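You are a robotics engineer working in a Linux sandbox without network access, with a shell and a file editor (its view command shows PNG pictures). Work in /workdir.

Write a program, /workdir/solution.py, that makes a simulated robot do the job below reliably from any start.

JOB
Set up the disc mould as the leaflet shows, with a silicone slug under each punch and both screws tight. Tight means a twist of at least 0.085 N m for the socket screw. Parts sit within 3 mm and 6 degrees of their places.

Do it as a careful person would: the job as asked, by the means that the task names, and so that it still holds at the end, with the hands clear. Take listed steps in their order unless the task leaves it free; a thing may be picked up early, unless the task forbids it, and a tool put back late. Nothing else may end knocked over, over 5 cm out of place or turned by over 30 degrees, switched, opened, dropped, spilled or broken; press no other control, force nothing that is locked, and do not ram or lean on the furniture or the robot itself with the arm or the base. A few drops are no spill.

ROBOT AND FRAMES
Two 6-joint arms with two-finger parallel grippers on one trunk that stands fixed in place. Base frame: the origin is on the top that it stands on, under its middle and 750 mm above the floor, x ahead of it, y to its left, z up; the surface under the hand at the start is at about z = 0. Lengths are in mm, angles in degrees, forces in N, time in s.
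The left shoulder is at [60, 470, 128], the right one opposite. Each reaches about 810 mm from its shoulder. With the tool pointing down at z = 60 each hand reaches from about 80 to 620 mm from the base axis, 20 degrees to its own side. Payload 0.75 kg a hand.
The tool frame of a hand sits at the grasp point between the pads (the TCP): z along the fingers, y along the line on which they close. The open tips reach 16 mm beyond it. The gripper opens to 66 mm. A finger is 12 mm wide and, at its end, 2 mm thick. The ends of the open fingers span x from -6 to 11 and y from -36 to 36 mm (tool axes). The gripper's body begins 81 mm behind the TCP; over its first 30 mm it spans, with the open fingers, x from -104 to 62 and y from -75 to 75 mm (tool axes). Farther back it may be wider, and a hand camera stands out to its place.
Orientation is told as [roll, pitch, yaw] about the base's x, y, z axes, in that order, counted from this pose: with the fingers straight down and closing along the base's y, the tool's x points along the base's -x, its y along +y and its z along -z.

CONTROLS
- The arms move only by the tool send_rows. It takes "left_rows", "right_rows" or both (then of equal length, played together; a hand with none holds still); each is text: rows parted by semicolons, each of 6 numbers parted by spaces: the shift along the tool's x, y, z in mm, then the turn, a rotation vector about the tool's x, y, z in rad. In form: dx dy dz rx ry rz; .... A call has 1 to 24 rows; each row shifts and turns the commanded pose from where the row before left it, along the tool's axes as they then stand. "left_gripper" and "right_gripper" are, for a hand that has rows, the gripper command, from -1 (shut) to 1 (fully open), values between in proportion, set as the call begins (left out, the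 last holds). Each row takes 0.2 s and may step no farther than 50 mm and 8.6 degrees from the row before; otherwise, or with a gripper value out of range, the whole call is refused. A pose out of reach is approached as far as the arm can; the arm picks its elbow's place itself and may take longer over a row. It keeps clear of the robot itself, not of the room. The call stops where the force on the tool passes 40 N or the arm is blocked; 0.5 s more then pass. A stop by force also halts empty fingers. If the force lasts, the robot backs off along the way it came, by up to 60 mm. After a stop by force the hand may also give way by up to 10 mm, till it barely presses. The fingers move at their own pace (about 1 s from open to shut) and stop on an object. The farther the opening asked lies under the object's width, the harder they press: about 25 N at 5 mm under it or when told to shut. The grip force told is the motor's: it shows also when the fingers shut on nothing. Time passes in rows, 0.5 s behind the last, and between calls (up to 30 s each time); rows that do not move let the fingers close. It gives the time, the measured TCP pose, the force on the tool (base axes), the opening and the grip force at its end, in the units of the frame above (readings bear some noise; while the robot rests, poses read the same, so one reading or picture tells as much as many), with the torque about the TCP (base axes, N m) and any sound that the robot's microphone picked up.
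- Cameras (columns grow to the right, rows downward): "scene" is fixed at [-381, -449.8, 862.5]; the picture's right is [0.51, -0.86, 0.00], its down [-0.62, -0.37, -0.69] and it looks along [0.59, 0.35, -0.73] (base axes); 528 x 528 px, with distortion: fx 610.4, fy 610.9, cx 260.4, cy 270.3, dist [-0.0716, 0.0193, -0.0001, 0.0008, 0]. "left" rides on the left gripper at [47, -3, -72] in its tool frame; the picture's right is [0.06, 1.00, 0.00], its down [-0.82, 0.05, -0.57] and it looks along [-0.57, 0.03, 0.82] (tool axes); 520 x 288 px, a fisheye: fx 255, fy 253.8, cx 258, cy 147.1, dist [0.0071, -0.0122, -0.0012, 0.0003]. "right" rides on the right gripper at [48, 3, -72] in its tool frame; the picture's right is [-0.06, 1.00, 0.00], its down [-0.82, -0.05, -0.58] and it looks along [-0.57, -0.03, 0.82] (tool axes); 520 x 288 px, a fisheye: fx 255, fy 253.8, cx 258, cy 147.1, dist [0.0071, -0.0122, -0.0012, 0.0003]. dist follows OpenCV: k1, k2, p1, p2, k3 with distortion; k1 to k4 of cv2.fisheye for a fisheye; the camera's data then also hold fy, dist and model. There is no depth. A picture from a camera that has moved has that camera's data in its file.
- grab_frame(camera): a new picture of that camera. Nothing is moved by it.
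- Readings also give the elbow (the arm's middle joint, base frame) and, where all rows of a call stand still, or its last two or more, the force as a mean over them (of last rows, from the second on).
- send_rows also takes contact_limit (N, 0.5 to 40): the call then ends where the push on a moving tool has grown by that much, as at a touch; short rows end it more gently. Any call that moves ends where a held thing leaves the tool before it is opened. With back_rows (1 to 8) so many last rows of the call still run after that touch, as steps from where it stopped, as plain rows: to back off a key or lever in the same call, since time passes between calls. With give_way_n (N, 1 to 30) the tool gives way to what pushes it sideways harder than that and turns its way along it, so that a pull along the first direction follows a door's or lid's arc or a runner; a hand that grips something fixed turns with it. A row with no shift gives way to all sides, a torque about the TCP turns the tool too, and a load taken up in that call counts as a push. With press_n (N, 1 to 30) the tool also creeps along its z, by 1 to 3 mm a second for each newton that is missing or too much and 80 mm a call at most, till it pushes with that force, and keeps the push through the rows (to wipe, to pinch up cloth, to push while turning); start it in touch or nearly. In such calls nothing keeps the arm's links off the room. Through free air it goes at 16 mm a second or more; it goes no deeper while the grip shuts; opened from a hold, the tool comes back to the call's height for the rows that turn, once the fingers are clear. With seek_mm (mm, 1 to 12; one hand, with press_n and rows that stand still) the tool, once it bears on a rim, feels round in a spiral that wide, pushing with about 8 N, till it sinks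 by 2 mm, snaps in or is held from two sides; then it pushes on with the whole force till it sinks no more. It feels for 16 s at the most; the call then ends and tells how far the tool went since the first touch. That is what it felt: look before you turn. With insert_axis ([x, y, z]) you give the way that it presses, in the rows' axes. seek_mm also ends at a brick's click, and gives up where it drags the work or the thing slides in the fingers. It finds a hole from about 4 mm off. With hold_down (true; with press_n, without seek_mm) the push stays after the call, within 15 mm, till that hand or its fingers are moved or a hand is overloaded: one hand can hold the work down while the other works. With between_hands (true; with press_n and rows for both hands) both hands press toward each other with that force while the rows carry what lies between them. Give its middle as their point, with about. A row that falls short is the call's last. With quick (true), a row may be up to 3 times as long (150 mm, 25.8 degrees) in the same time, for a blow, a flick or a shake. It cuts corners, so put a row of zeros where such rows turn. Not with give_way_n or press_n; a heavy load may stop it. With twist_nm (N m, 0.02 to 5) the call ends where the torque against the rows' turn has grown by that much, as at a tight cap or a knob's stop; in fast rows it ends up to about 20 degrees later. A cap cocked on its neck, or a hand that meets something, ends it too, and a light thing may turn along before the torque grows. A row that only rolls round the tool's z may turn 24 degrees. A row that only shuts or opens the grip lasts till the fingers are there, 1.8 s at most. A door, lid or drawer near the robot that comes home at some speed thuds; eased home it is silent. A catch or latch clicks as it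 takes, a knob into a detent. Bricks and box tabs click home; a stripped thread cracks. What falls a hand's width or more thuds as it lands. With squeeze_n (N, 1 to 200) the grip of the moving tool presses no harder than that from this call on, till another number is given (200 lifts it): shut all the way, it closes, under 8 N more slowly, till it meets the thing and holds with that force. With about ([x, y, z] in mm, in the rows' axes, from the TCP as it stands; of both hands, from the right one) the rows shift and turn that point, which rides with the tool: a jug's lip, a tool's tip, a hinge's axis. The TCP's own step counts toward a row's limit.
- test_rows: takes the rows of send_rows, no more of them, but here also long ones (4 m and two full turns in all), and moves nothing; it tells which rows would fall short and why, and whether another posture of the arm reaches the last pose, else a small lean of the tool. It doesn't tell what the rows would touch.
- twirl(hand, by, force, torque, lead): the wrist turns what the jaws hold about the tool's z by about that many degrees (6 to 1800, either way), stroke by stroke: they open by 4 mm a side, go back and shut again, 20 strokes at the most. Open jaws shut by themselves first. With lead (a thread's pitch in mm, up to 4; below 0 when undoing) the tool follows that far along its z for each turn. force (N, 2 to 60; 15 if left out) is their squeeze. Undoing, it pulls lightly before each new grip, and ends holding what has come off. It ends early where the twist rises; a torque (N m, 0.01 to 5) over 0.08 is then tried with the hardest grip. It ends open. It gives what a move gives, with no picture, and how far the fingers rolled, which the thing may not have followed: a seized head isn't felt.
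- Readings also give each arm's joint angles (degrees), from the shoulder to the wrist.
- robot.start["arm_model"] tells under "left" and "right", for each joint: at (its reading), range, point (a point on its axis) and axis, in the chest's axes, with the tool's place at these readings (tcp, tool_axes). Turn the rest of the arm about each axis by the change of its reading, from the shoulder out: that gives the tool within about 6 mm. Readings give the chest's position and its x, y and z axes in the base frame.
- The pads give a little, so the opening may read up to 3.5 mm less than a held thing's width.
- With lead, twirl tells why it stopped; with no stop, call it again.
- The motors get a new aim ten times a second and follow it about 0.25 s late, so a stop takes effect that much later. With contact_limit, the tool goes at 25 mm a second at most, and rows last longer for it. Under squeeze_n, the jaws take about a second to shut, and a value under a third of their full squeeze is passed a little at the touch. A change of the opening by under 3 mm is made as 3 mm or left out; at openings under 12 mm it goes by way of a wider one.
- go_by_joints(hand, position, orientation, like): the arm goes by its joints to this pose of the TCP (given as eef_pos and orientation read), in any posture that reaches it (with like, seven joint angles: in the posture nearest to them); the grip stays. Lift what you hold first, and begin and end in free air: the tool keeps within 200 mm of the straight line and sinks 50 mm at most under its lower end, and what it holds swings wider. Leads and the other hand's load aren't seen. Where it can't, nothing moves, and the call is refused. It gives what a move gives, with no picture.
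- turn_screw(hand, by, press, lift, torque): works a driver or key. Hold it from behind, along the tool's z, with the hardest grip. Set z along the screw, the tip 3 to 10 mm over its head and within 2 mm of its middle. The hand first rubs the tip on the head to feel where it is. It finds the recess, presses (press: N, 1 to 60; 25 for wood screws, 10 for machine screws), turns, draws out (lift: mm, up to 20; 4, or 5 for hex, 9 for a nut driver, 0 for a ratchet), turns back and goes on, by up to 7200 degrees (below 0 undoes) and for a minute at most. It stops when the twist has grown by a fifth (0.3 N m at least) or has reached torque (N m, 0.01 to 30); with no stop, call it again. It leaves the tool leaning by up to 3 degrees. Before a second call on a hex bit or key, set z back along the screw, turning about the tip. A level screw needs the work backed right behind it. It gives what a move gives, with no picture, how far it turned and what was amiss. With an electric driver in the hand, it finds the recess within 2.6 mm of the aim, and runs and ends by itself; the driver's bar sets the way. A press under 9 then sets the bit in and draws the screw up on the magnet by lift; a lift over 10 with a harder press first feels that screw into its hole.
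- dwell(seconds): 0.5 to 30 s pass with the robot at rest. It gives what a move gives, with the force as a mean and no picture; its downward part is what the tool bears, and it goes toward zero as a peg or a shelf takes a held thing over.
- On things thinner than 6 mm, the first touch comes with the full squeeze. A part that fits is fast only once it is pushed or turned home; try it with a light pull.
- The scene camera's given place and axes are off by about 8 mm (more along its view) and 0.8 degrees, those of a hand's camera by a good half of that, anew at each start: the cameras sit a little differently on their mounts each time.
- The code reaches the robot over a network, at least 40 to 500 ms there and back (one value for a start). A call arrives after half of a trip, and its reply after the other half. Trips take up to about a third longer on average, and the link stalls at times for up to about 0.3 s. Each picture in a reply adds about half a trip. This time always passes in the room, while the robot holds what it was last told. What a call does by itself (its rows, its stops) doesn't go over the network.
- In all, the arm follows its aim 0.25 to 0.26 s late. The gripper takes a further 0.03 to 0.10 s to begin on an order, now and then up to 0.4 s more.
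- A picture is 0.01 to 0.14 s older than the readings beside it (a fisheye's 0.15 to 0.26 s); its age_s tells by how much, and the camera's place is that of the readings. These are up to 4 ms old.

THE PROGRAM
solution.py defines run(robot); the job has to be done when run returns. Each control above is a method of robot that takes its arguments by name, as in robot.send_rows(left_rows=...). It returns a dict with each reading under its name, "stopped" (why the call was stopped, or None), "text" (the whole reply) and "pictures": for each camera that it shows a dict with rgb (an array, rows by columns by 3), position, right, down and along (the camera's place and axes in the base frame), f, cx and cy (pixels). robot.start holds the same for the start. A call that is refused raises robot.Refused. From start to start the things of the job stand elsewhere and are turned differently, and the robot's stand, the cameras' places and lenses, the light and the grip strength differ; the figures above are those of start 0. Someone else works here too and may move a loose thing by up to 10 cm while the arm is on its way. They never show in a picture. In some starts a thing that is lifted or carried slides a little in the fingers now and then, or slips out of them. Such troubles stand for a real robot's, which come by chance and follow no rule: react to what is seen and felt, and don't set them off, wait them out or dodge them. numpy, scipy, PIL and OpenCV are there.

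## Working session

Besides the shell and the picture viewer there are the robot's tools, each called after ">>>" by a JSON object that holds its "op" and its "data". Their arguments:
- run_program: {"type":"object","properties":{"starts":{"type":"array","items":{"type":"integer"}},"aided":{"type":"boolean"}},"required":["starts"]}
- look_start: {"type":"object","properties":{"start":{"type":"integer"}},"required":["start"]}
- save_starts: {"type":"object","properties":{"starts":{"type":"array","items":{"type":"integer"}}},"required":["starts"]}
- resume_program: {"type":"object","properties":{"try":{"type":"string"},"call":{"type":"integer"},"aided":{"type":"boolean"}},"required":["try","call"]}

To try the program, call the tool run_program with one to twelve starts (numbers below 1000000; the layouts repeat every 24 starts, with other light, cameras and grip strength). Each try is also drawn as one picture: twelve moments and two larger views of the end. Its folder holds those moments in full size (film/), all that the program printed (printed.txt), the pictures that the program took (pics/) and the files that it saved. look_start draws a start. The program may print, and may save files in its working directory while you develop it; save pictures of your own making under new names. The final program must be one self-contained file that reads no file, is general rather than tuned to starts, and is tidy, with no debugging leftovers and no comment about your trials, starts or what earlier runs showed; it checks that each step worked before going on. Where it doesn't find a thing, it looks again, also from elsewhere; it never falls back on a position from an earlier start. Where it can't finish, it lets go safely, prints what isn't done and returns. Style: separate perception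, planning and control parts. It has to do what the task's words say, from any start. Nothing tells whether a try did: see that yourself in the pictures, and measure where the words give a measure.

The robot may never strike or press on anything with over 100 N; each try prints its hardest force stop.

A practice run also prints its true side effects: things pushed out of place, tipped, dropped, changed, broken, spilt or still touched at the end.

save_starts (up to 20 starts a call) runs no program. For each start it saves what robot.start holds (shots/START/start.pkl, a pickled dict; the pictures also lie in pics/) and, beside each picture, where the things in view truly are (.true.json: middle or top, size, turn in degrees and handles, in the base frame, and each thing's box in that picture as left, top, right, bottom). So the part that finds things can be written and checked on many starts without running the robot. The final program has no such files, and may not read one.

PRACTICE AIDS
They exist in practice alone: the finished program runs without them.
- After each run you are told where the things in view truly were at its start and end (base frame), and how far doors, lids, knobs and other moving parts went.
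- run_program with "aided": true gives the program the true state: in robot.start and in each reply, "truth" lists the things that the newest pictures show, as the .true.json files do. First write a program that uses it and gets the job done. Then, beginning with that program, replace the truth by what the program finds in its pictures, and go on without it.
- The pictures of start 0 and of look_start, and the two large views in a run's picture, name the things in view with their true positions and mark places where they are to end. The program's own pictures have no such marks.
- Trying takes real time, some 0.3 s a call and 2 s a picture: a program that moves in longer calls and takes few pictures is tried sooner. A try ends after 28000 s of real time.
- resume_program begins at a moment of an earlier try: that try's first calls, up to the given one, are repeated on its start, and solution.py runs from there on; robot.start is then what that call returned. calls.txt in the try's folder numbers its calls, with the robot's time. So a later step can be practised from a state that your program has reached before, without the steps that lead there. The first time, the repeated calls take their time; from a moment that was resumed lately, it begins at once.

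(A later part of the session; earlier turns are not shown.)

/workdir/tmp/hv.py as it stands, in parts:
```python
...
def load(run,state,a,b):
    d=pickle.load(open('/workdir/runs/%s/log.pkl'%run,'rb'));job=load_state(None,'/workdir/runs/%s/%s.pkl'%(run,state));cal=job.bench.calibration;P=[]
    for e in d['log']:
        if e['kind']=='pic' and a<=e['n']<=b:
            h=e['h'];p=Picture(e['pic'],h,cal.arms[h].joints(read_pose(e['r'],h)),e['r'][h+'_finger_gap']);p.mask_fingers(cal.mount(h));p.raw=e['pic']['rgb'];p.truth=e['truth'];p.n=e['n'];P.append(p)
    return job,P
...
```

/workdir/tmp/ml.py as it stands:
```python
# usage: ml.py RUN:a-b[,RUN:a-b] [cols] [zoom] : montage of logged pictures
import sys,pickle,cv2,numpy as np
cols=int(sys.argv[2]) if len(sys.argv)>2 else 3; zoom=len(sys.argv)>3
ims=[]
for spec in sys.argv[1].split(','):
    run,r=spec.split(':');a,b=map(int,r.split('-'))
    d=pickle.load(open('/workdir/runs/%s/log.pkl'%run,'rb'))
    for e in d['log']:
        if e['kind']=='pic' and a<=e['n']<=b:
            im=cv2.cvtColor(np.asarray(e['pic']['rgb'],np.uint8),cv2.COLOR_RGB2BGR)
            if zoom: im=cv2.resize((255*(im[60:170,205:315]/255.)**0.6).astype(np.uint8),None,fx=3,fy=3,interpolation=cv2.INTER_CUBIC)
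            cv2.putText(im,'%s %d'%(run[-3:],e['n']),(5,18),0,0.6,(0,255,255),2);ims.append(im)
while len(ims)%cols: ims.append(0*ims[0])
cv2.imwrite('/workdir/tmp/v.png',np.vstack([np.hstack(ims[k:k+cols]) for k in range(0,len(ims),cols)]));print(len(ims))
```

>>> {"op": "run_program", "data": {"starts": [112,113,114,115,116,117,118,119,120,121,122,123], "aided": true}}

```text
start 112: the program ran to its end; ended at 1525 s after 1210 calls; force stops 0; side effects: none; picture: runs/048_start112/film.png
truly, at the start (base frame, mm): mould bolster middle [209.0, 2.0, 14.0], turned -79.0 degrees; cavity insert middle [9.0, 98.0, 20.0], turned -102.0 degrees; silicone slug middle [197.0, -195.0, 6.0], turned -104.0 degrees; brass punch middle [29.0, -103.0, 14.0], turned -80.0 degrees; cavity insert middle [39.0, 185.0, 20.0], turned -119.0 degrees; silicone slug middle [189.0, -234.0, 6.0], turned -118.0 degrees; brass punch middle [127.0, -169.0, 14.0], turned -84.0 degrees; cavity insert middle [141.0, 330.0, 20.0], turned -78.0 degrees; silicone slug middle [240.0, -178.0, 6.0], turned -81.0 degrees; brass punch middle [137.0, -336.0, 14.0], turned -61.0 degrees; retainer plate middle [116.0, 159.0, 6.0], turned -89.0 degrees; press plate middle [283.0, 241.0, 6.0], turned -121.0 degrees; guide pillar middle [298.0, -167.0, 44.0], turned -90.0 degrees; guide pillar middle [298.0, -217.0, 44.0], turned -90.0 degrees; stem thermometer middle [298.0, -275.0, 28.0], turned -90.0 degrees; socket screw middle [298.0, -77.0, 26.0], turned -90.0 degrees
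truly, at the end (base frame, mm): mould bolster middle [210.0, 2.0, 14.0], turned -79.0 degrees; retainer plate middle [208.0, 13.0, 34.0], turned -80.0 degrees; press plate middle [207.0, 13.0, 74.0], turned -80.0 degrees; guide pillar middle [207.0, -55.0, 50.0], turned -65.0 degrees; guide pillar middle [208.0, 83.0, 50.0], turned -70.0 degrees; stem thermometer middle [226.0, -85.0, 34.0], turned -34.0 degrees; pin holder middle [298.0, -177.0, 13.0], turned -90.0 degrees; key rest middle [57.0, -249.0, 8.0], turned -64.0 degrees; hex key middle [48.0, -231.0, 19.0], turned -64.0 degrees; stock carton middle [547.0, 461.0, 50.0], turned -93.0 degrees; leaflet middle [495.0, 54.0, 133.0], turned -81.0 degrees
3 the left arm was stopped in row 5 (left hand
open 0

start 113: the program ran to its end; ended at 1465 s after 1220 calls; force stops 0; side effects: none; picture: runs/048_start113/film.png
truly, at the start (base frame, mm): mould bolster middle [179.0, -46.0, 14.0], turned -68.0 degrees; cavity insert middle [77.0, 105.0, 20.0], turned -96.0 degrees; silicone slug middle [180.0, -187.0, 6.0], turned -82.0 degrees; brass punch middle [72.0, -250.0, 14.0], turned -91.0 degrees; cavity insert middle [18.0, 143.0, 20.0], turned -76.0 degrees; silicone slug middle [115.0, -242.0, 6.0], turned -63.0 degrees; brass punch middle [138.0, -182.0, 14.0], turned -74.0 degrees; cavity insert middle [12.0, 262.0, 20.0], turned -111.0 degrees; silicone slug middle [109.0, -301.0, 6.0], turned -113.0 degrees; brass punch middle [155.0, -287.0, 14.0], turned -88.0 degrees; retainer plate middle [168.0, 206.0, 6.0], turned -109.0 degrees; press plate middle [276.0, 190.0, 6.0], turned -92.0 degrees; guide pillar middle [285.0, -285.0, 44.0], turned -96.0 degrees; guide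 pillar middle [279.0, -334.0, 44.0], turned -96.0 degrees; stem thermometer middle [273.0, -392.0, 28.0], turned -96.0 degrees; socket screw middle [294.0, -195.0, 26.0], turned -96.0 degrees
truly, at the end (base frame, mm): mould bolster middle [179.0, -46.0, 14.0], turned -68.0 degrees; retainer plate middle [175.0, -34.0, 34.0], turned -69.0 degrees; press plate middle [175.0, -34.0, 74.0], turned -69.0 degrees; guide pillar middle [161.0, 33.0, 50.0], turned -57.0 degrees; guide pillar middle [187.0, -103.0, 50.0], turned -34.0 degrees; stem thermometer middle [212.0, -128.0, 34.0], turned -30.0 degrees; pin holder middle [284.0, -295.0, 13.0], turned -96.0 degrees; key rest middle [3.0, -286.0, 8.0], turned -71.0 degrees; stock carton middle [547.0, 411.0, 50.0], turned -93.0 degrees; hex key middle [-4.0, -267.0, 19.0], turned -71.0 degrees; leaflet middle [475.0, -88.0, 133.0], turned -80.0 degrees
13 this grasp of the slug does not suit its sea
open 0

start 114: the program ran to its end; ended at 1656 s after 1292 calls; force stops 0; side effects: none; picture: runs/048_start114/film.png
truly, at the start (base frame, mm): mould bolster middle [164.0, 2.0, 14.0], turned -77.0 degrees; cavity insert middle [53.0, 135.0, 20.0], turned -109.0 degrees; silicone slug middle [137.0, -148.0, 6.0], turned -93.0 degrees; brass punch middle [78.0, -52.0, 14.0], turned -99.0 degrees; cavity insert middle [0.0, 231.0, 20.0], turned -119.0 degrees; silicone slug middle [137.0, -195.0, 6.0], turned -120.0 degrees; brass punch middle [43.0, -216.0, 14.0], turned -94.0 degrees; cavity insert middle [-57.0, 239.0, 20.0], turned -94.0 degrees; silicone slug middle [180.0, -324.0, 6.0], turned -98.0 degrees; brass punch middle [79.0, -314.0, 14.0], turned -93.0 degrees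; retainer plate middle [80.0, 268.0, 6.0], turned -95.0 degrees; press plate middle [211.0, 266.0, 6.0], turned -106.0 degrees; guide pillar middle [243.0, -263.0, 44.0], turned -92.0 degrees; guide pillar middle [241.0, -313.0, 44.0], turned -92.0 degrees; stem thermometer middle [240.0, -371.0, 28.0], turned -92.0 degrees; socket screw middle [246.0, -173.0, 26.0], turned -92.0 degrees
truly, at the end (base frame, mm): mould bolster middle [165.0, 2.0, 14.0], turned -77.0 degrees; retainer plate middle [162.0, 13.0, 34.0], turned -77.0 degrees; press plate middle [163.0, 14.0, 74.0], turned -78.0 degrees; guide pillar middle [160.0, 82.0, 50.0], turned -179.0 degrees; guide pillar middle [165.0, -56.0, 50.0], turned -68.0 degrees; stem thermometer middle [184.0, -83.0, 34.0], turned -66.0 degrees; pin holder middle [243.0, -273.0, 13.0], turned -92.0 degrees; leaflet middle [409.0, 132.0, 133.0], turned -92.0 degrees; stock carton middle [497.0, 461.0, 50.0], turned -93.0 degrees; key rest middle [-37.0, -199.0, 8.0], turned -108.0 degrees; hex key middle [-31.0, -180.0, 19.0], turned -108.0 degrees
13 this grasp of the slug does not suit its sea
open 0

start 115: the program ran to its end; ended at 1836 s after 1345 calls; force stops 0; side effects: none; picture: runs/048_start115/film.png
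truly, at the start (base frame, mm): mould bolster middle [161.0, -43.0, 14.0], turned -74.0 degrees; cavity insert middle [-3.0, 111.0, 20.0], turned -126.0 degrees; silicone slug middle [271.0, -154.0, 6.0], turned -58.0 degrees; brass punch middle [136.0, -179.0, 14.0], turned -110.0 degrees; cavity insert middle [64.0, 136.0, 20.0], turned -81.0 degrees; silicone slug middle [186.0, -173.0, 6.0], turned -92.0 degrees; brass punch middle [74.0, -285.0, 14.0], turned -57.0 degrees; cavity insert middle [71.0, 256.0, 20.0], turned -117.0 degrees; silicone slug middle [152.0, -359.0, 6.0], turned -108.0 degrees; brass punch middle [77.0, -342.0, 14.0], turned -74.0 degrees; retainer plate middle [160.0, 186.0, 6.0], turned -72.0 degrees; press plate middle [349.0, 59.0, 6.0], turned -90.0 degrees; guide pillar middle [285.0, -323.0, 44.0], turned -78.0 degrees; guide pillar middle [296.0, -372.0, 44.0], turned -78.0 degrees; stem thermometer middle [307.0, -429.0, 28.0], turned -78.0 degrees; socket screw middle [267.0, -235.0, 26.0], turned -78.0 degrees
truly, at the end (base frame, mm): mould bolster middle [161.0, -43.0, 14.0], turned -74.0 degrees; cavity insert middle [149.0, 3.0, 30.0], turned -153.0 degrees; cavity insert middle [168.0, -66.0, 30.0], turned -61.0 degrees; cavity insert middle [158.0, -32.0, 30.0], turned -91.0 degrees; retainer plate middle [158.0, -32.0, 34.0], turned -75.0 degrees; press plate middle [159.0, -32.0, 74.0], turned -75.0 degrees; guide pillar middle [153.0, 37.0, 50.0], turned -64.0 degrees; guide pillar middle [164.0, -101.0, 50.0], turned -26.0 degrees; stem thermometer middle [185.0, -128.0, 34.0], turned 13.0 degrees; socket screw middle [127.0, 31.0, 33.0], turned -68.0 degrees; pin holder middle [287.0, -333.0, 13.0], turned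 -78.0 degrees; stock carton middle [547.0, 411.0, 50.0], turned -93.0 degrees; key rest middle [10.0, -185.0, 8.0], turned -112.0 degrees; hex key middle [17.0, -166.0, 19.0], turned -112.0 degrees; leaflet middle [498.0, 46.0, 133.0], turned -93.0 degrees
13 this grasp of the slug does not suit its sea
16 this grasp of the punch does not suit its se
open 0

start 116: the program ran to its end; ended at 1696 s after 1325 calls; force stops 0; side effects: none; picture: runs/048_start116/film.png
truly, at the start (base frame, mm): mould bolster middle [191.0, -20.0, 14.0], turned -66.0 degrees; cavity insert middle [27.0, 81.0, 20.0], turned -69.0 degrees; silicone slug middle [149.0, -156.0, 6.0], turned -124.0 degrees; brass punch middle [119.0, -217.0, 14.0], turned -94.0 degrees; cavity insert middle [-2.0, 184.0, 20.0], turned -114.0 degrees; silicone slug middle [169.0, -264.0, 6.0], turned -96.0 degrees; brass punch middle [45.0, -286.0, 14.0], turned -78.0 degrees; cavity insert middle [-21.0, 240.0, 20.0], turned -87.0 degrees; silicone slug middle [173.0, -360.0, 6.0], turned -59.0 degrees; brass punch middle [90.0, -263.0, 14.0], turned -97.0 degrees; retainer plate middle [131.0, 230.0, 6.0], turned -86.0 degrees; press plate middle [280.0, 207.0, 6.0], turned -80.0 degrees; guide pillar middle [281.0, -308.0, 44.0], turned -102.0 degrees; guide pillar middle [271.0, -356.0, 44.0], turned -102.0 degrees; stem thermometer middle [259.0, -413.0, 28.0], turned -102.0 degrees; socket screw middle [300.0, -220.0, 26.0], turned -102.0 degrees
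truly, at the end (base frame, mm): mould bolster middle [191.0, -20.0, 14.0], turned -66.0 degrees; retainer plate middle [186.0, -10.0, 34.0], turned -66.0 degrees; press plate middle [186.0, -10.0, 74.0], turned -66.0 degrees; guide pillar middle [170.0, 58.0, 50.0], turned -63.0 degrees; guide pillar middle [202.0, -77.0, 50.0], turned -39.0 degrees; stem thermometer middle [227.0, -100.0, 34.0], turned -18.0 degrees; socket screw middle [147.0, 48.0, 33.0], turned -83.0 degrees; pin holder middle [279.0, -317.0, 13.0], turned -102.0 degrees; leaflet middle [464.0, -118.0, 133.0], turned -89.0 degrees; key rest middle [38.0, -194.0, 8.0], turned -65.0 degrees; hex key middle [30.0, -175.0, 19.0], turned -65.0 degrees
13 this grasp of the slug does not suit its sea
14 the punch is not home
open 0

start 117: the program ran to its end; ended at 2170 s after 1556 calls; force stops 0; side effects: none; picture: runs/048_start117/film.png
truly, at the start (base frame, mm): mould bolster middle [165.0, 15.0, 14.0], turned -63.0 degrees; cavity insert middle [53.0, 69.0, 20.0], turned -68.0 degrees; silicone slug middle [330.0, -107.0, 6.0], turned -63.0 degrees; brass punch middle [29.0, -80.0, 14.0], turned -53.0 degrees; cavity insert middle [40.0, 211.0, 20.0], turned -66.0 degrees; silicone slug middle [161.0, -269.0, 6.0], turned -105.0 degrees; brass punch middle [35.0, -181.0, 14.0], turned -65.0 degrees; cavity insert middle [-8.0, 318.0, 20.0], turned -53.0 degrees; silicone slug middle [183.0, -157.0, 6.0], turned -57.0 degrees; brass punch middle [94.0, -175.0, 14.0], turned -114.0 degrees; retainer plate middle [152.0, 227.0, 6.0], turned -85.0 degrees; press plate middle [256.0, 264.0, 6.0], turned -80.0 degrees; guide pillar middle [295.0, -255.0, 44.0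], turned -104.0 degrees; guide pillar middle [283.0, -303.0, 44.0], turned -104.0 degrees; stem thermometer middle [268.0, -360.0, 28.0], turned -104.0 degrees; socket screw middle [317.0, -168.0, 26.0], turned -104.0 degrees
truly, at the end (base frame, mm): mould bolster middle [165.0, 15.0, 14.0], turned -63.0 degrees; cavity insert middle [53.0, 69.0, 20.0], turned -68.0 degrees; silicone slug middle [330.0, -107.0, 6.0], turned -63.0 degrees; brass punch middle [29.0, -80.0, 14.0], turned -53.0 degrees; cavity insert middle [180.0, -14.0, 39.0], turned -102.0 degrees; silicone slug middle [161.0, -269.0, 6.0], turned -105.0 degrees; brass punch middle [35.0, -181.0, 14.0], turned -65.0 degrees; cavity insert middle [58.0, 157.0, 20.0], turned 0.0 degrees; silicone slug middle [183.0, -157.0, 6.0], turned -57.0 degrees; brass punch middle [94.0, -175.0, 14.0], turned -114.0 degrees; retainer plate middle [152.0, 227.0, 6.0], turned -85.0 degrees; press plate middle [256.0, 264.0, 6.0], turned -80.0 degrees; guide pillar middle [295.0, -255.0, 44.0], turned -104.0 degrees; guide pillar middle [283.0, -303.0, 44.0], turned -104.0 degrees; stem thermometer middle [268.0, -360.0, 28.0], turned -104.0 degrees; socket screw middle [317.0, -168.0, 26.0], turned -104.0 degrees
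1 the left arm was stopped in row 11 (left han
1 the insert does not go in
1 the insert is not home
1 the insert does not go in
1 the insert is not home
1 the insert does not go in
1 the insert is not home
1 the insert has turned in the fingers
1 the insert does not go in
1 the insert is not home
1 the insert does not go in
1 the insert is not home
1 the insert does not go in
END 1 set in the insert at (24.0, 0.0) the insert is not home
open 20

start 118: the program ran to its end; ended at 1901 s after 1229 calls; force stops 0; side effects: none; picture: runs/048_start118/film.png
truly, at the start (base frame, mm): mould bolster middle [155.0, -55.0, 14.0], turned -115.0 degrees; cavity insert middle [80.0, 103.0, 20.0], turned -56.0 degrees; silicone slug middle [247.0, -195.0, 6.0], turned -78.0 degrees; brass punch middle [47.0, -137.0, 14.0], turned -117.0 degrees; cavity insert middle [9.0, 187.0, 20.0], turned -114.0 degrees; silicone slug middle [251.0, -295.0, 6.0], turned -52.0 degrees; brass punch middle [146.0, -249.0, 14.0], turned -111.0 degrees; cavity insert middle [13.0, 277.0, 20.0], turned -119.0 degrees; silicone slug middle [195.0, -382.0, 6.0], turned -83.0 degrees; brass punch middle [146.0, -347.0, 14.0], turned -58.0 degrees; retainer plate middle [150.0, 147.0, 6.0], turned -93.0 degrees; press plate middle [315.0, 110.0, 6.0], turned -81.0 degrees; guide pillar middle [320.0, -290.0, 44.0], turned -84.0 degrees; guide pillar middle [325.0, -340.0, 44.0], turned -84.0 degrees; stem thermometer middle [331.0, -398.0, 28.0], turned -84.0 degrees; socket screw middle [312.0, -201.0, 26.0], turned -84.0 degrees
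truly, at the end (base frame, mm): mould bolster middle [156.0, -55.0, 14.0], turned -115.0 degrees; retainer plate middle [161.0, -44.0, 34.0], turned -115.0 degrees; press plate middle [161.0, -44.0, 74.0], turned -115.0 degrees; guide pillar middle [201.0, 12.0, 50.0], turned -96.0 degrees; guide pillar middle [120.0, -100.0, 50.0], turned -64.0 degrees; stem thermometer middle [118.0, -133.0, 34.0], turned -35.0 degrees; socket screw middle [144.0, -111.0, 33.0], turned -103.0 degrees; pin holder middle [321.0, -300.0, 13.0], turned -85.0 degrees; key rest middle [29.0, -299.0, 8.0], turned -86.0 degrees; hex key middle [28.0, -279.0, 19.0], turned -86.0 degrees; stock carton middle [547.0, 411.0, 50.0], turned -93.0 degrees; leaflet middle [498.0, 33.0, 133.0], turned -86.0 degrees
13 this grasp of the slug does not suit its sea
open 0

start 119: the program ran to its end; ended at 1619 s after 1227 calls; force stops 0; side effects: none; picture: runs/048_start119/film.png
truly, at the start (base frame, mm): mould bolster middle [208.0, -33.0, 14.0], turned -88.0 degrees; cavity insert middle [18.0, 98.0, 20.0], turned -65.0 degrees; silicone slug middle [159.0, -245.0, 6.0], turned -114.0 degrees; brass punch middle [118.0, -168.0, 14.0], turned -95.0 degrees; cavity insert middle [115.0, 62.0, 20.0], turned -119.0 degrees; silicone slug middle [204.0, -210.0, 6.0], turned -71.0 degrees; brass punch middle [2.0, -283.0, 14.0], turned -109.0 degrees; cavity insert middle [68.0, 301.0, 20.0], turned -85.0 degrees; silicone slug middle [164.0, -367.0, 6.0], turned -69.0 degrees; brass punch middle [141.0, -322.0, 14.0], turned -123.0 degrees; retainer plate middle [162.0, 195.0, 6.0], turned -85.0 degrees; press plate middle [303.0, 137.0, 6.0], turned -90.0 degrees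; guide pillar middle [272.0, -294.0, 44.0], turned -83.0 degrees; guide pillar middle [278.0, -344.0, 44.0], turned -83.0 degrees; stem thermometer middle [285.0, -401.0, 28.0], turned -83.0 degrees; socket screw middle [262.0, -205.0, 26.0], turned -83.0 degrees
truly, at the end (base frame, mm): mould bolster middle [208.0, -34.0, 14.0], turned -88.0 degrees; cavity insert middle [207.0, 14.0, 30.0], turned -77.0 degrees; cavity insert middle [208.0, -22.0, 30.0], turned -86.0 degrees; cavity insert middle [209.0, -58.0, 30.0], turned -67.0 degrees; retainer plate middle [208.0, -22.0, 34.0], turned -89.0 degrees; press plate middle [208.0, -21.0, 74.0], turned -88.0 degrees; guide pillar middle [219.0, 47.0, 50.0], turned -66.0 degrees; guide pillar middle [197.0, -90.0, 50.0], turned -36.0 degrees; stem thermometer middle [211.0, -122.0, 34.0], turned -6.0 degrees; socket screw middle [193.0, 46.0, 33.0], turned -86.0 degrees; pin holder middle [273.0, -304.0, 13.0], turned -83.0 degrees; key rest middle [68.0, -284.0, 8.0], turned -78.0 degrees; hex key middle [63.0, -265.0, 19.0], turned -78.0 degrees; stock carton middle [547.0, 411.0, 50.0], turned -93.0 degrees; leaflet middle [486.0, 38.0, 133.0], turned -101.0 degrees
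4 the left arm was stopped in row 7 (left hand
11 the slug is not where it was
13 this grasp of the slug does not suit its sea
open 0

start 120: the program ran to its end; ended at 1589 s after 1194 calls; force stops 0; side effects: none; picture: runs/048_start120/film.png
truly, at the start (base frame, mm): mould bolster middle [206.0, -31.0, 14.0], turned -53.0 degrees; cavity insert middle [71.0, 119.0, 20.0], turned -108.0 degrees; silicone slug middle [161.0, -240.0, 6.0], turned -119.0 degrees; brass punch middle [105.0, -194.0, 14.0], turned -66.0 degrees; cavity insert middle [74.0, 179.0, 20.0], turned -61.0 degrees; silicone slug middle [193.0, -302.0, 6.0], turned -57.0 degrees; brass punch middle [99.0, -280.0, 14.0], turned -79.0 degrees; cavity insert middle [108.0, 298.0, 20.0], turned -103.0 degrees; silicone slug middle [179.0, -339.0, 6.0], turned -87.0 degrees; brass punch middle [178.0, -400.0, 14.0], turned -81.0 degrees; retainer plate middle [176.0, 216.0, 6.0], turned -89.0 degrees; press plate middle [280.0, 218.0, 6.0], turned -115.0 degrees; guide pillar middle [257.0, -312.0, 44.0], turned -88.0 degrees; guide pillar middle [259.0, -362.0, 44.0], turned -88.0 degrees; stem thermometer middle [261.0, -420.0, 28.0], turned -88.0 degrees; socket screw middle [253.0, -223.0, 26.0], turned -88.0 degrees
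truly, at the end (base frame, mm): mould bolster middle [206.0, -31.0, 14.0], turned -53.0 degrees; retainer plate middle [198.0, -21.0, 34.0], turned -53.0 degrees; press plate middle [199.0, -22.0, 74.0], turned -54.0 degrees; guide pillar middle [168.0, 41.0, 50.0], turned -36.0 degrees; guide pillar middle [229.0, -84.0, 50.0], turned -50.0 degrees; stem thermometer middle [259.0, -101.0, 34.0], turned 23.0 degrees; socket screw middle [148.0, 26.0, 33.0], turned -68.0 degrees; pin holder middle [257.0, -322.0, 13.0], turned -88.0 degrees; leaflet middle [440.0, -163.0, 133.0], turned -97.0 degrees; key rest middle [30.0, -193.0, 8.0], turned -83.0 degrees; stock carton middle [547.0, 411.0, 50.0], turned -93.0 degrees; hex key middle [28.0, -173.0, 19.0], turned -83.0 degrees
12 this grasp of the slug does not suit its sea
13 the slug is not where it was
open 0

start 121: the program ran to its end; ended at 1822 s after 1291 calls; force stops 0; side effects: none; picture: runs/048_start121/film.png
truly, at the start (base frame, mm): mould bolster middle [148.0, -19.0, 14.0], turned -93.0 degrees; cavity insert middle [8.0, 84.0, 20.0], turned -85.0 degrees; silicone slug middle [157.0, -190.0, 6.0], turned -99.0 degrees; brass punch middle [65.0, -106.0, 14.0], turned -105.0 degrees; cavity insert middle [-27.0, 186.0, 20.0], turned -94.0 degrees; silicone slug middle [218.0, -118.0, 6.0], turned -94.0 degrees; brass punch middle [92.0, -222.0, 14.0], turned -58.0 degrees; cavity insert middle [72.0, 352.0, 20.0], turned -115.0 degrees; silicone slug middle [146.0, -276.0, 6.0], turned -98.0 degrees; brass punch middle [78.0, -315.0, 14.0], turned -102.0 degrees; retainer plate middle [86.0, 232.0, 6.0], turned -106.0 degrees; press plate middle [195.0, 223.0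, 6.0], turned -107.0 degrees; guide pillar middle [221.0, -258.0, 44.0], turned -94.0 degrees; guide pillar middle [217.0, -308.0, 44.0], turned -94.0 degrees; stem thermometer middle [213.0, -366.0, 28.0], turned -94.0 degrees; socket screw middle [227.0, -169.0, 26.0], turned -94.0 degrees
truly, at the end (base frame, mm): mould bolster middle [149.0, -19.0, 14.0], turned -93.0 degrees; retainer plate middle [149.0, -8.0, 34.0], turned -93.0 degrees; press plate middle [150.0, -8.0, 74.0], turned -93.0 degrees; guide pillar middle [166.0, 60.0, 50.0], turned -123.0 degrees; guide pillar middle [132.0, -75.0, 50.0], turned -71.0 degrees; stem thermometer middle [144.0, -107.0, 34.0], turned -99.0 degrees; pin holder middle [220.0, -268.0, 13.0], turned -94.0 degrees; leaflet middle [384.0, 117.0, 133.0], turned -91.0 degrees; stock carton middle [497.0, 461.0, 50.0], turned -93.0 degrees; key rest middle [-10.0, -215.0, 8.0], turned -110.0 degrees; hex key middle [-3.0, -196.0, 19.0], turned -110.0 degrees
13 this grasp of the slug does not suit its sea
open 0

start 122: the program ran to its end; ended at 1448 s after 1152 calls; force stops 0; side effects: none; picture: runs/048_start122/film.png
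truly, at the start (base frame, mm): mould bolster middle [136.0, -58.0, 14.0], turned -81.0 degrees; cavity insert middle [29.0, 103.0, 20.0], turned -113.0 degrees; silicone slug middle [322.0, -92.0, 6.0], turned -83.0 degrees; brass punch middle [132.0, -233.0, 14.0], turned -115.0 degrees; cavity insert middle [61.0, 173.0, 20.0], turned -102.0 degrees; silicone slug middle [193.0, -267.0, 6.0], turned -107.0 degrees; brass punch middle [151.0, -295.0, 14.0], turned -96.0 degrees; cavity insert middle [3.0, 203.0, 20.0], turned -97.0 degrees; silicone slug middle [177.0, -344.0, 6.0], turned -75.0 degrees; brass punch middle [104.0, -317.0, 14.0], turned -90.0 degrees; retainer plate middle [156.0, 231.0, 6.0], turned -65.0 degrees; press plate middle [285.0, 152.0, 6.0], turned -86.0 degrees; guide pillar middle [296.0, -321.0, 44.0], turned -77.0 degrees; guide pillar middle [308.0, -370.0, 44.0], turned -77.0 degrees; stem thermometer middle [321.0, -427.0, 28.0], turned -77.0 degrees; socket screw middle [275.0, -234.0, 26.0], turned -77.0 degrees
truly, at the end (base frame, mm): mould bolster middle [136.0, -57.0, 14.0], turned -81.0 degrees; retainer plate middle [134.0, -46.0, 34.0], turned -82.0 degrees; press plate middle [134.0, -45.0, 74.0], turned -81.0 degrees; guide pillar middle [137.0, 24.0, 50.0], turned -64.0 degrees; guide pillar middle [131.0, -115.0, 50.0], turned -25.0 degrees; stem thermometer middle [149.0, -145.0, 34.0], turned 7.0 degrees; socket screw middle [157.0, -111.0, 33.0], turned -75.0 degrees; pin holder middle [298.0, -331.0, 13.0], turned -77.0 degrees; key rest middle [29.0, -247.0, 8.0], turned -57.0 degrees; hex key middle [18.0, -230.0, 19.0], turned -57.0 degrees; stock carton middle [547.0, 411.0, 50.0], turned -93.0 degrees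; leaflet middle [495.0, 7.0, 133.0], turned -87.0 degrees
13 this grasp of the slug does not suit its sea
open 0

start 123: the program ran to its end; ended at 1486 s after 1120 calls; force stops 0; side effects: none; picture: runs/048_start123/film.png
truly, at the start (base frame, mm): mould bolster middle [152.0, -58.0, 14.0], turned -79.0 degrees; cavity insert middle [29.0, 114.0, 20.0], turned -80.0 degrees; silicone slug middle [193.0, -191.0, 6.0], turned -109.0 degrees; brass punch middle [22.0, -127.0, 14.0], turned -117.0 degrees; cavity insert middle [4.0, 195.0, 20.0], turned -90.0 degrees; silicone slug middle [167.0, -276.0, 6.0], turned -101.0 degrees; brass punch middle [142.0, -230.0, 14.0], turned -95.0 degrees; cavity insert middle [34.0, 284.0, 20.0], turned -109.0 degrees; silicone slug middle [276.0, -375.0, 6.0], turned -81.0 degrees; brass punch middle [116.0, -322.0, 14.0], turned -86.0 degrees; retainer plate middle [128.0, 193.0, 6.0], turned -105.0 degrees; press plate middle [272.0, 227.0, 6.0], turned -119.0 degrees; guide pillar middle [263.0, -198.0, 44.0], turned -98.0 degrees; guide pillar middle [257.0, -247.0, 44.0], turned -98.0 degrees; stem thermometer middle [249.0, -305.0, 28.0], turned -98.0 degrees; socket screw middle [275.0, -108.0, 26.0], turned -98.0 degrees
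truly, at the end (base frame, mm): mould bolster middle [152.0, -58.0, 14.0], turned -79.0 degrees; cavity insert middle [143.0, -11.0, 30.0], turned -95.0 degrees; cavity insert middle [157.0, -82.0, 30.0], turned -62.0 degrees; cavity insert middle [150.0, -46.0, 30.0], turned -82.0 degrees; retainer plate middle [151.0, -46.0, 34.0], turned -79.0 degrees; press plate middle [150.0, -46.0, 74.0], turned -79.0 degrees; guide pillar middle [150.0, 23.0, 50.0], turned -65.0 degrees; guide pillar middle [150.0, -116.0, 50.0], turned -68.0 degrees; stem thermometer middle [169.0, -143.0, 34.0], turned -90.0 degrees; socket screw middle [125.0, 18.0, 33.0], turned -80.0 degrees; pin holder middle [262.0, -208.0, 13.0], turned -98.0 degrees; key rest middle [15.0, -295.0, 8.0], turned -103.0 degrees; hex key middle [20.0, -275.0, 19.0], turned -103.0 degrees; stock carton middle [547.0, 411.0, 50.0], turned -93.0 degrees; leaflet middle [481.0, -69.0, 133.0], turned -99.0 degrees
open 0
```

```bash
cd /workdir; sed -n 1,75p runs/048_start117/notes.txt | cut -c1-210; grep -h "was stopped" runs/048_start11[29]/notes.txt | cut -c1-300
```

```text
   0 == survey the bench 
  54 bolster right 0.97 1.00 [176.34   1.1 ] -64
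  54 bolster left 0.94 1.00 [168.18  18.5 ] -61
  54 bolster right 0.97 0.88 [169.65   4.98] -64
  54 bolster left 0.95 0.85 [169.54  14.4 ] -61
  54 bolster right 0.97 0.70 [179.87   2.36] -64
  54 cands rack [([292.0, -262.0], 0, -104, 1.02)]
  82 cands retainer plate [([153.0, 227.0], 0, 95, 1.43)]
  82 cands press plate [([256.0, 266.0], 0, 100, 1.89)]
  82 cands key's stand [([72.0, -285.0], 0, 73, 0.91)]
  82 cands insert [([55.0, 70.0], 0, 0, 2.48), ([41.0, 211.0], 0, 0, 1.33), ([-6.0, 317.0], 0, 0, 1.01)]
  82 cands punch [([98.0, -174.0], 0, 0, 2.25), ([33.0, -80.0], 0, 0, 1.71), ([39.0, -181.0], 0, 0, 1.18)]
  82 cands slug [([187.0, -156.0], 0, 0, 2.73), ([334.0, -103.0], 0, 0, 2.36), ([166.0, -267.0], 0, 0, 0.91)]
  82 == set in the insert at (24.0, 0.0) 
  82 cal [array([-0.25, -0.29,  0.08, -0.57, -0.  , -2.29, -0.19, -0.12]), array([-0.05, -0.29, -0.11,  1.1 , -1.42, -1.33, -0.05, -0.03])]
  82 [('bols', [168.0, 16.0]), ('rack', [297.0, -262.0]), ('scre', [321.0, -166.0]), ('scre', [311.0, -206.0]), ('pill', [299.0, -253.0]), ('pill', [287.0, -301.0]), ('ther', [274.0, -358.0]), ('reta', [153.0, 
  82  take insert left 0 270 24.5 42.5 look [ 41.38 211.12   0.  ] 0
  86   spare insert 0.75 1.00 [-0.21  0.28 -0.27 -0.27 -0.21  0.  ]
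  88   spare insert 0.71 1.00 [-0.18 -0.18 -0.31 -0.38 -0.23  0.  ]
  93   shut 24.2 22.2 [-0.7   0.41  0.75]
  95   held 0.64 0.78 [ 0.15  0.04  0.33 -0.63 -0.31 -0.  ] slid 0.64 [ 0.09  0.03  0.47 -0.76 -0.24 -0.01] 24.2 
  97 TROUBLE Trouble the left arm was stopped in row 11 (left hand): the held thing left the tool; the commanded pose is now the measured one 
  97 == set in the insert at (24.0, 0.0) recover
 100 == set in the insert at (24.0, 0.0) 
 115 astray []
 115 near insert [178.  -6.  80.] 4 None
 144 cands insert []
 144 cands insert []
 144 suspects insert [[192.0, -23.0, 30.0], [454.0, 380.0, 56.0], [175.0, 10.0, 31.0], [211.0, 521.0, 15.0], [226.0, 559.0, 20.0], [-109.0, 125.0, 11.0], [-120.0, -61.0, 12.0], [-84.0, 38.0, 12.0]]
 157 astray []
 157 near insert [454. 380.  56.] 4 None
 170 astray []
 170 near insert [211. 521.  15.] 4 None
 197 cands insert []
 197 cands insert []
 197 suspects insert [[188.0, -6.0, 32.0], [198.0, 30.0, 15.0], [300.0, -262.0, 29.0], [290.0, -319.0, 29.0], [207.0, -83.0, 13.0], [163.0, 34.0, 29.0], [192.0, -41.0, 60.0], [272.0, -350.0, 26.0]]
 210 astray []
 210 near insert [ 300. -262.   29.] 4 None
 223 astray []
 223 near insert [ 290. -319.   29.] 4 None
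 246 cands insert []
 246 cands insert []
 246 suspects insert [[184.0, -18.0, 32.0], [210.0, 510.0, 14.0], [-110.0, 127.0, 11.0], [-105.0, 165.0, 12.0], [-121.0, -59.0, 12.0], [-70.0, -24.0, 12.0], [-86.0, 40.0, 12.0], [-92.0, 88.0, 12.0]]
 259 astray []
 259 near insert [-110.  127.   11.] 4 None
 272 astray []
 272 near insert [-105.  165.   12.] 4 None
 272  take insert left 0 240 24.5 42.5 look [ -6.37 316.74   0.  ] 0
 276   spare insert 0.75 1.00 [-0.39  1.55 -0.28 -0.4  -0.03  0.  ]
 278   spare insert 0.77 1.00 [ 0.22  0.2  -0.43 -0.34 -0.11  0.  ]
 281   shut 24.2 22.0 [ 0.03 -0.6  -0.43]
 283   held 0.76 0.75 [-0.34  0.01  0.43 -0.38 -0.33  0.  ] slid 0.76 [-0.42  0.02  0.61 -0.56 -0.28  0.01] 24.2 
 286   held 0.71 0.74 [-0.29 -0.02  0.34 -0.25 -0.45 -0.  ] slid 0.71 [-0.35 -0.02  0.5  -0.31 -0.39 -0.01] 24.2 
 286   group bolster 0.84 0.28 [ 0.1   0.47  0.86 -0.01 -0.08  0.01]
 286   target 0.84 0.28 [-0.    0.    0.01]
 288   held 0.59 0.74 [-0.01  0.05 -1.16 -0.85 -1.18  0.01] slid 0.57 [-0.46  0.18  0.45 -0.88 -0.64  0.06] 24.0 
 288   group bolster 0.82 0.26 [-0.01 -0.02 -0.43  0.01  0.01 -0.05]
 288   target 0.82 0.26 [ 0.  0. -0.]
 288   peck (0, 0) [-0.64 -4.1  22.39 -2.05 -0.89  0.06]
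 296   held 0.58 0.73 [-0.3   0.1  -0.68  0.09 -2.76  0.01] slid 0.45 [ -2.8   -0.81   2.26   2.96 -13.04  -0.25] 24.0 
 296   group bolster 0.83 0.27 [-0.17 -0.06  0.18  0.03 -0.05  0.09]
 296   target 0.83 0.27 [-0.01  0.    0.  ]
 296   peck (0, 0) [ 2.15 -3.19 20.47 -2.8  -0.16  0.17]
 298      gap 20.5 miss 1.2 down 3.0 lag -inf [ 1.78 -3.36 20.42] 13.5
 305   held 0.58 0.74 [-0.26  0.11 -0.77 -0.52 -2.59  0.01] slid 0.53 [  1.86   0.51   4.26   1.79 -13.74   0.17] 24.0 
 305   group bolster 0.79 0.28 [ 0.25  0.08 -0.18  0.01 -0.08 -0.04]
 305   target 0.80 0.28 [ 0. -0. -0.]
 305   peck [0.85 0.85] [ 0.14 -2.66 20.42 -1.1  -0.97 -0.09]
 313   held 0.57 0.74 [-0.32  0.02 -0.77  0.03 -2.67  0.  ] slid 0.53 [-1.33  0.07  2.84  0.58 -1.2   0.03] 24.0 
 313   group bolster 0.81 0.28 [ 0.04  0.06 -0.07 -0.02  0.   -0.01]
 313   target 0.81 0.28 [ 0.   -0.01  0.01]
 313   peck [-0.85  0.85] [ 2.07 -2.38 20.48 -1.29 -0.04  0.35]
 321   held 0.57 0.74 [-0.22  0.09 -0.98 -0.39 -1.63  0.01] slid 0.51 [-1.22  0.05  2.49  0.39 -0.24  0.02] 24.0 
 321   group bolster 0.78 0.28 [-0.11 -0.33  0.04  0.01 -0.05  0.08]
 321   target 0.78 0.28 [ 0. -0. -0.]
 171 TROUBLE Trouble the left arm was stopped in row 5 (left hand): the held thing left the tool; the commanded pose is now the measured one 
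 207 TROUBLE Trouble the left arm was stopped in row 7 (left hand): the held thing left the tool; the commanded pose is now the measured one 
```

```bash
cd /workdir; cat src/52_insert.py src/22_calib.py
```

```text
# ======================================================================================================
# Control: setting a held part into a hole, and turning a screw
# ======================================================================================================

class Probe:
    """Fine moves of a held part's foot, made with as few joints as will do.

    The force readings are too rough for light parts. A touch shows instead as a lag: the foot stays behind its
    command, and the soft arm presses with about 1.5 N for each millimetre of it. Sideways the wrist gives easily,
    so a chamfer guides the part.
    """

    TOUCH = 3.0
    ENTRY = 2.6
    MOST_FORCE = 10.0

    def __init__(self, hand):
        self.hand, self.held = hand, hand.held
        self.free_lag = self.lag

    @property
    def pose(self):
        return self.hand.tool @ self.held.pose

    @property
    def height(self):
        return self.pose[2, 3]

    @property
    def lag(self):
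        hand = self.hand
        return carry(hand.arm.tool(hand.joints) - hand.command, self.held.place)[2]

    @property
    def slopes(self):
        return self.hand.slopes(self.held.place)

    def bears(self, lag, firmness=1.0):
        """Whether the foot stays so far behind, or the force on it is more than friction accounts for."""
        return self.lag - self.free_lag > lag * firmness or self.hand.force[2] > self.MOST_FORCE * firmness

    def back_off(self, rise=5.0):
        """Lifts the foot clear, by the shoulder alone."""
        height = self.height + rise
        for _ in range(8):
            if self.height > height:
                break
            self.hand.nudge(SHOULDER * max(rise, 2.0) / self.slopes[2, 1])

    def centre(self, place):
        """Lifts the foot just off what it rests on, and steers it over a place."""
        self.back_off(1.0)
        for _ in range(2):
            if self.hand.home_in(carry(self.hand.tool, PINCH) + (place - self.pose[:3, 3]) * (1, 1, 0)) < 1.2:
                break
        note('     centred', self.pose[:3, 3] - place)  #DEV

    def enter(self, goal):
        """Comes down by the shoulder while waist and wrist steer. Tells whether the foot went in at the goal pose."""
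        flat = isinstance(self.held.shape, Block)
        self.free_lag, tolerance = np.inf, 0.6
        for _ in range(36):
            before, slopes, off = self.height, self.slopes, pose_gap(goal, self.pose)
            gap = -off[2]
            if gap < -self.ENTRY:
                return True
            if gap < 1.5 and not np.isfinite(self.free_lag):
                self.free_lag = self.lag
            if self.bears(self.TOUCH if gap < 1.5 else 2 * self.TOUCH):
                return False
            steer = steering(slopes, off[:3], off[5] if flat else None) * (1 - SHOULDER)
            miss = norm((slopes @ steer)[[0, 1, 5]] * (1, 1, 65 * flat))
            steers = miss > (0.4 if gap > 0.8 else 1.1)
            waits = gap < 4 and miss > tolerance and steers
            tolerance += 0.12 * waits
            down = 0 if waits else np.clip(gap - 2.5, 1.7, 3)
            self.hand.nudge(np.clip(0.6 * steer, -0.8, 0.8) * steers - SHOULDER * down / slopes[2, 1])
            note('     gap %.1f miss %.1f down %.1f lag %.1f' % (gap, miss, down, self.lag - self.free_lag), (self.pose - goal)[:3, 3], self.hand.force[2])  #DEV
            if down and goal[2, 3] + 0.8 < self.height < before - 0.8:
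                self.free_lag = self.lag
        return False

    def sink(self, height, firmness=1.0):
        """Goes straight down to a height, or until it bears on something."""
        for _ in range(40):
            if self.height < height or self.bears(self.TOUCH + 1, firmness):
                break
            self.hand.nudge(np.linalg.solve(self.slopes, np.r_[0, 0, -2.2, 0, 0, 0]))
        note('     sunk %.1f lag %.1f' % (self.height - height, self.lag - self.free_lag), self.hand.force[2])  #DEV

    def wiggle(self, radius, twist):
        """Leans round a circle by waist and wrist, and twists to and fro by some degrees."""
        slopes = self.slopes
        across, along = radius / norm(slopes[:2, 0]), radius / norm(slopes[:3, 4])
        offsets = [np.sin(angle / 4) * (WAIST * across * np.cos(angle) + PITCH * along * np.sin(angle)
                                        + ROLL * twist * np.sin(1.5 * angle))
                   for angle in np.linspace(0, 4 * np.pi, 17)]
        self.hand.nudge(*np.diff(offsets, axis=0))

    def work_in(self, height):
        """Gets a part that binds in its hole down to a height, by rocking it under an ever firmer push."""
        for firmness in (1.5, 2.0, 2.5, 2.5, 2.5, 2.5, 2.5, 2.5):
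            self.sink(height, firmness)
            if self.height < height:
                return
            self.wiggle(6.0, 6.0)


class Turner:
    """Turns a screw with the fingertips, stroke by stroke. The wrist alone moves, so that the arm keeps its height."""

    SLOW, QUICK = 8.0, 21.0   # degrees a row

    def __init__(self, hand, foot, first, last):
        self.hand, self.foot, self.first, self.span = hand, foot, first, first - last
        self.squeeze = 0.0

    @property
    def start(self):
        return turning_pose(self.foot, self.first)

    @property
    def advance(self):
        """How far one stroke takes a free screw down."""
        return SCREW_PITCH * self.span / 360

    def roll(self, degrees, pace, **options):
        """Rolls clockwise around the point between the fingertips. Returns why it was stopped, if it was."""
        arm, count = self.hand.arm, int(abs(degrees) / pace) + 1
        path = [self.hand.joints]
        centre = carry(arm.tool(path[0]), PINCH)
        for _ in range(count):
            joints = path[-1] + ROLL * arm.sign * degrees / count
            point = carry(arm.tool(joints), PINCH)
            joints[3:5] += np.linalg.solve(arm.jacobian(joints, point)[:2, 3:5], (centre - point)[:2])
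            path.append(joints)
        return self.hand.turn_joints([*np.diff(path, axis=0), np.zeros(6)], quick=pace > self.SLOW, **options)

    def stroke(self, pace, **options):
        """Grips the head, rolls, opens and rolls back. Tells whether the twist asked for has ended the roll."""
        hand = self.hand
        if norm(pose_gap(hand.tool, self.start)[:3]) > 4:
            hand.slide(self.start, 5)
        hand.regain_step()
        if hand.home_in(carry(self.start, PINCH)) > 1.8:
            hand.home_in(carry(self.start, PINCH))
        hand.set_opening(0)
        gripped, self.squeeze, before = hand.grips(2 * SCREW.radius), hand.squeeze, hand.joints[5]
        was = hand.opening, carry(hand.tool, PINCH) - carry(self.start, PINCH)  #DEV
        stopped = gripped and self.roll(self.span, pace, **options)
        note('  stroke', pace, options, *was, self.squeeze, hand.opening, carry(hand.tool, PINCH) - carry(self.start, PINCH), 'turned %.0f' % abs(hand.joints[5] - before), stopped and stopped[:90])  #DEV
        if stopped:
            hand.relax()
        hand.set_opening(TURNING_OPENING)
        if not gripped:
            raise Absent("the fingers find no screw's head")
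        hand.insist(self.roll((before - hand.joints[5]) * hand.arm.sign, self.QUICK))
        return "torque grew" in (stopped or "")

    def reaches(self, twist, strokes):
        """Whether the screw bears this twist, in N m, within so many strokes."""
        return any(self.stroke(self.SLOW, twist_nm=twist) for _ in range(strokes))


# ======================================================================================================
# Perception: where the hands truly are
# ======================================================================================================

MOUNT_SPREAD = ((4.0, 3.5, 5.5), 0.45)
READING_SPREAD = spread(0.35, 0.12)


def fit_mount(pictures, tool_camera):
    """The camera's true pose on the gripper and its covariance, from the fingers in its pictures."""
    covariance, guess, fingers = spread(*MOUNT_SPREAD), inv(tool_camera), Fingers(pictures[0].opening)
    blend = copy.copy(pictures[0])
    blend.rgb = np.mean([picture.rgb for picture in pictures], axis=0)
    starts = [pose(shift) for shift in itertools.product(range(-12, 13, 4), range(-10, 11, 4), (-10, 0, 10))]
    best = fit_around(blend, fingers, guess, covariance, starts, COARSE)
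    if best.score < 0.5:
        raise Trouble("the hand camera does not show the fingers")
    fits = [fit_shape(picture, fingers, guess, covariance, start=best.pose) for picture in pictures]
    best = max(fits, key=lambda fit: fit.score)
    fits = [fit for fit in fits if fit.score > 0.9 * best.score]
    step = np.mean([step_of(inv(best.pose) @ fit.pose) for fit in fits], axis=0)
    return inv(best.pose @ step_pose(step)), inv(inv(covariance) + 2 * best.information)


@dataclass
class Sighting:
    """A flat part on the bench, as one picture shows it."""
    side: str
    joints: np.ndarray
    fit: Fit
    landmark: Thing


class Calibration:
    """Turns joint readings into true poses. It learns the arms' errors from flat parts seen from several places.

    Per arm it estimates six joint offsets, the sag of shoulder and elbow, and a small step of the camera's mount.
    """

    SIZE = 14

    def __init__(self, arms):
        self.arms = arms
        self.errors = {side: np.zeros(self.SIZE) for side in arms}
        self.mounts, self.priors = {}, {}
        self.sightings = []

    def set_mount(self, side, tool_camera, covariance):
        self.mounts[side] = tool_camera
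        prior = np.diag(np.r_[1.2, 0.8, 0.8, 3.0, 1.5, 2.0, 0.5, 0.5, np.ones(6)] ** 2)
        prior[8:, 8:] = covariance
        self.priors[side] = inv(prior)

    def mount(self, side):
        return step_pose(self.errors[side][8:]) @ self.mounts[side]

    def error_map(self, side, joints):
        """The joints' errors per unit of the first eight estimated values."""
        _, points, _ = self.arms[side].chain(joints)
        levers = [norm((points[4] - points[k])[:2]) / 300 - typical for k, typical in ((1, 1.3), (2, 0.9))]
        return np.c_[np.eye(6), np.eye(6)[:, 1:3] * levers]

    def offset(self, side, joints):
        return self.error_map(side, joints) @ self.errors[side][:8]

    def tool(self, side, joints):
        """The true pose of the tool at these joint readings."""
        return self.arms[side].tool(joints + self.offset(side, joints))

    def camera(self, picture):
        return self.tool(picture.side, picture.joints) @ self.mount(picture.side)

    def joints(self, side, tool):
        """The joint readings at which the tool truly has this pose."""
        true = self.arms[side].joints(tool)
        return true - self.offset(side, true - self.offset(side, true))

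    def add(self, picture, fit, landmark):
        self.sightings.append(Sighting(picture.side, picture.joints, fit, landmark))
        for _ in range(2):
            self.improve()

    def improve(self):
        """One Gauss-Newton step on the arms' errors and the landmarks' places."""
        landmarks = list({id(s.landmark): s.landmark for s in self.sightings}.values())
        first = {side: k * self.SIZE for k, side in enumerate(self.arms)}
        base = self.SIZE * len(self.arms)
        size = base + 3 * len(landmarks)
        normal, pull = 1e-6 * np.eye(size), np.zeros(size)
        for side, prior in self.priors.items():
            own = slice(first[side], first[side] + self.SIZE)
            normal[own, own] += prior
            pull[own] -= prior @ self.errors[side]
        for sighting in self.sightings:
            side, error_map = sighting.side, self.error_map(sighting.side, sighting.joints)
            true = sighting.joints + error_map @ self.errors[side][:8]
            tool_part = self.mount(side) @ sighting.fit.pose
            seen = self.arms[side].tool(true) @ tool_part
            miss = step_of(inv(sighting.landmark.pose) @ seen)
            slopes = np.zeros((6, size))
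            by_joints = np.kron(np.eye(2), seen[:3, :3].T) @ self.arms[side].jacobian(true, seen[:3, 3])
            slopes[:, first[side]:first[side] + self.SIZE] = np.c_[by_joints @ error_map, adjoint(inv(tool_part))]
            at = base + 3 * landmarks.index(sighting.landmark)
            slopes[(0, 1, 5), (at, at + 1, at + 2)] = -1
            fit_spread = inv(sighting.fit.information + inv(spread(50, 20)))
            weight = inv(fit_spread + spread_in(inv(tool_part), READING_SPREAD))
            weight /= 1 + miss @ weight @ miss / 60 * (len(self.sightings) > 6)
            normal += slopes.T @ weight @ slopes
            pull -= slopes.T @ weight @ miss
        step = np.linalg.solve(normal, pull)
        for side in self.arms:
            self.errors[side] += step[first[side]:first[side] + self.SIZE]
        for landmark, (x, y, yaw) in zip(landmarks, step[base:].reshape(-1, 3)):
            landmark.pose = landmark.pose @ flat_pose(x, y, np.degrees(yaw))
```

```bash
cd /workdir; python tmp/ml.py 048_start117:98-116,048_start117:143-145,048_start117:286-288 3; python - <<'E'
import pickle
d=pickle.load(open('/workdir/runs/048_start117/log.pkl','rb'))
for e in d['log']:
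    if e['kind']=='pic' and 100<e['n']<110: print(e['n'],[(t['centre'],t['tilt'],t['yaw'],t['foot_top_z']) for t in e['truth'] if t['name']=='cavity insert'])
E
grep -E "TROUBLE|take|cocked|judge|put|near" runs/048_start117/notes.txt | sed -n 12,40p | cut -c1-200; grep -h -A3 "was stopped" runs/048_start11[29]/notes.txt | cut -c1-100;  grep -h " near " runs/048_start11[29]/notes.txt | cut -c1-150
```

```text
9
105 [([53.0, 69.0, 20.0], 0, -68.0, [0.0, 40.0]), ([183.0, -9.0, 41.0], 42, -81.0, [12.0, 70.0]), ([-8.0, 318.0, 20.0], 0, -53.0, [0.0, 40.0])]
108 [([53.0, 69.0, 20.0], 0, -68.0, [0.0, 40.0]), ([183.0, -9.0, 41.0], 42, -81.0, [12.0, 70.0]), ([-8.0, 318.0, 20.0], 0, -53.0, [0.0, 40.0])]
 398  put down [ 60. 160.   0.] 0 -2
 413   judge 0.33 0.55 [ 0.19  0.09 -0.3  -0.21  0.2  -0.  ]
 416   judge 0.30 0.81 [-0.17 -0.38  0.91  0.18 -0.19  0.  ]
 419   judge 0.35 0.81 [-0.13 -0.36  0.22  0.15  0.25  0.  ]
 422   judge 0.34 0.55 [ 0.05  0.27 -0.44 -0.16  0.2  -0.  ]
 422   cocked [(0.43, 0.95, [0.8, -0.9, 13.1, -3.6, -7.2, 0.0]), (0.4, 0.82, [-1.4, -0.0, 3.5, -3.3, -1.7, -0.0]), (0.44, 0.85, [-1.9, -0.5, 21.2, 4.7, 7.1, 0.0]), (0.53, 0.82, [0.2, -0.5, 2.5, 8.2, -
 422 TROUBLE Trouble the insert is not home 
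 466 near insert [-120.  -61.   12.] 4 None
 506 near insert [202.  35.  14.] 4 None
 519 near insert [223.   2.  17.] 4 None
 553 near insert [214. 501.  15.] 4 None
 553  take insert left 0 270 24.5 42.5 look [ 59.62 158.43   0.  ] 0
 682 TROUBLE Askew the insert does not go in 
 684  put down [ 60. 160.   0.] 0 -2
 699   judge 0.32 0.56 [-0.02 -0.2  -0.08 -0.03  0.03  0.  ]
 702   judge 0.33 0.81 [-0.64 -0.37  0.5   0.21 -0.31 -0.  ]
 705   judge 0.31 0.53 [ 0.01 -0.03  0.24  0.01 -0.    0.  ]
 708   judge 0.34 0.55 [ 0.33 -0.2   0.66  0.19  0.33 -0.  ]
 708   cocked [(0.44, 0.91, [1.9, 0.1, 2.0, -2.2, -11.3, -0.0]), (0.39, 0.84, [-1.2, 0.3, 5.6, -3.6, -2.1, -0.0]), (0.46, 0.59, [0.2, -2.0, 0.7, 3.9, -5.8, 0.0]), (0.56, 0.7, [-0.6, -0.8, -0.3, 7.0, -
 708 TROUBLE Trouble the insert is not home 
 750 near insert [453. 380.  56.] 4 None
 763 near insert [226. 559.  20.] 4 None
 805 near insert [118.  19.  16.] 4 None
 820 near insert [224. -72.  15.] 4 None
 858 near insert [-121.  -59.   12.] 4 None
 861  take insert left 0 270 24.5 42.5 look [ 59.94 159.04   0.  ] 0
 988 TROUBLE Askew the insert does not go in 
 990  put down [ 60. 160.   0.] 0 -1
1005   judge 0.36 0.82 [-0.13 -0.08  0.67 -0.11  0.37  0.  ]
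 171 TROUBLE Trouble the left arm was stopped in row 5 (left hand): the held thing left the tool; th
 171 == set in the insert at (-48.0, 0.0) recover
 174 == set in the insert at (-48.0, 0.0) 
 190 astray ['0.76 4.0 218']
--
 207 TROUBLE Trouble the left arm was stopped in row 7 (left hand): the held thing left the tool; th
 207 == set in the retainer plate at (-12.0, 0.0) recover
 210 == set in the retainer plate at (-12.0, 0.0) 
 226 astray ['0.92 3.8 647']
 190 near insert [ 9. 98. 56.] 4 (array([  8.7 , 100.29,  19.8 ]), 0)
 226 near retainer plate [160. 192.  47.] 4 (array([159.3 , 194.71,   6.  ]), 0)
 766 near slug [ 203. -209.    5.] 4 (array([ 220.79, -275.26,    5.15]), 0)
```

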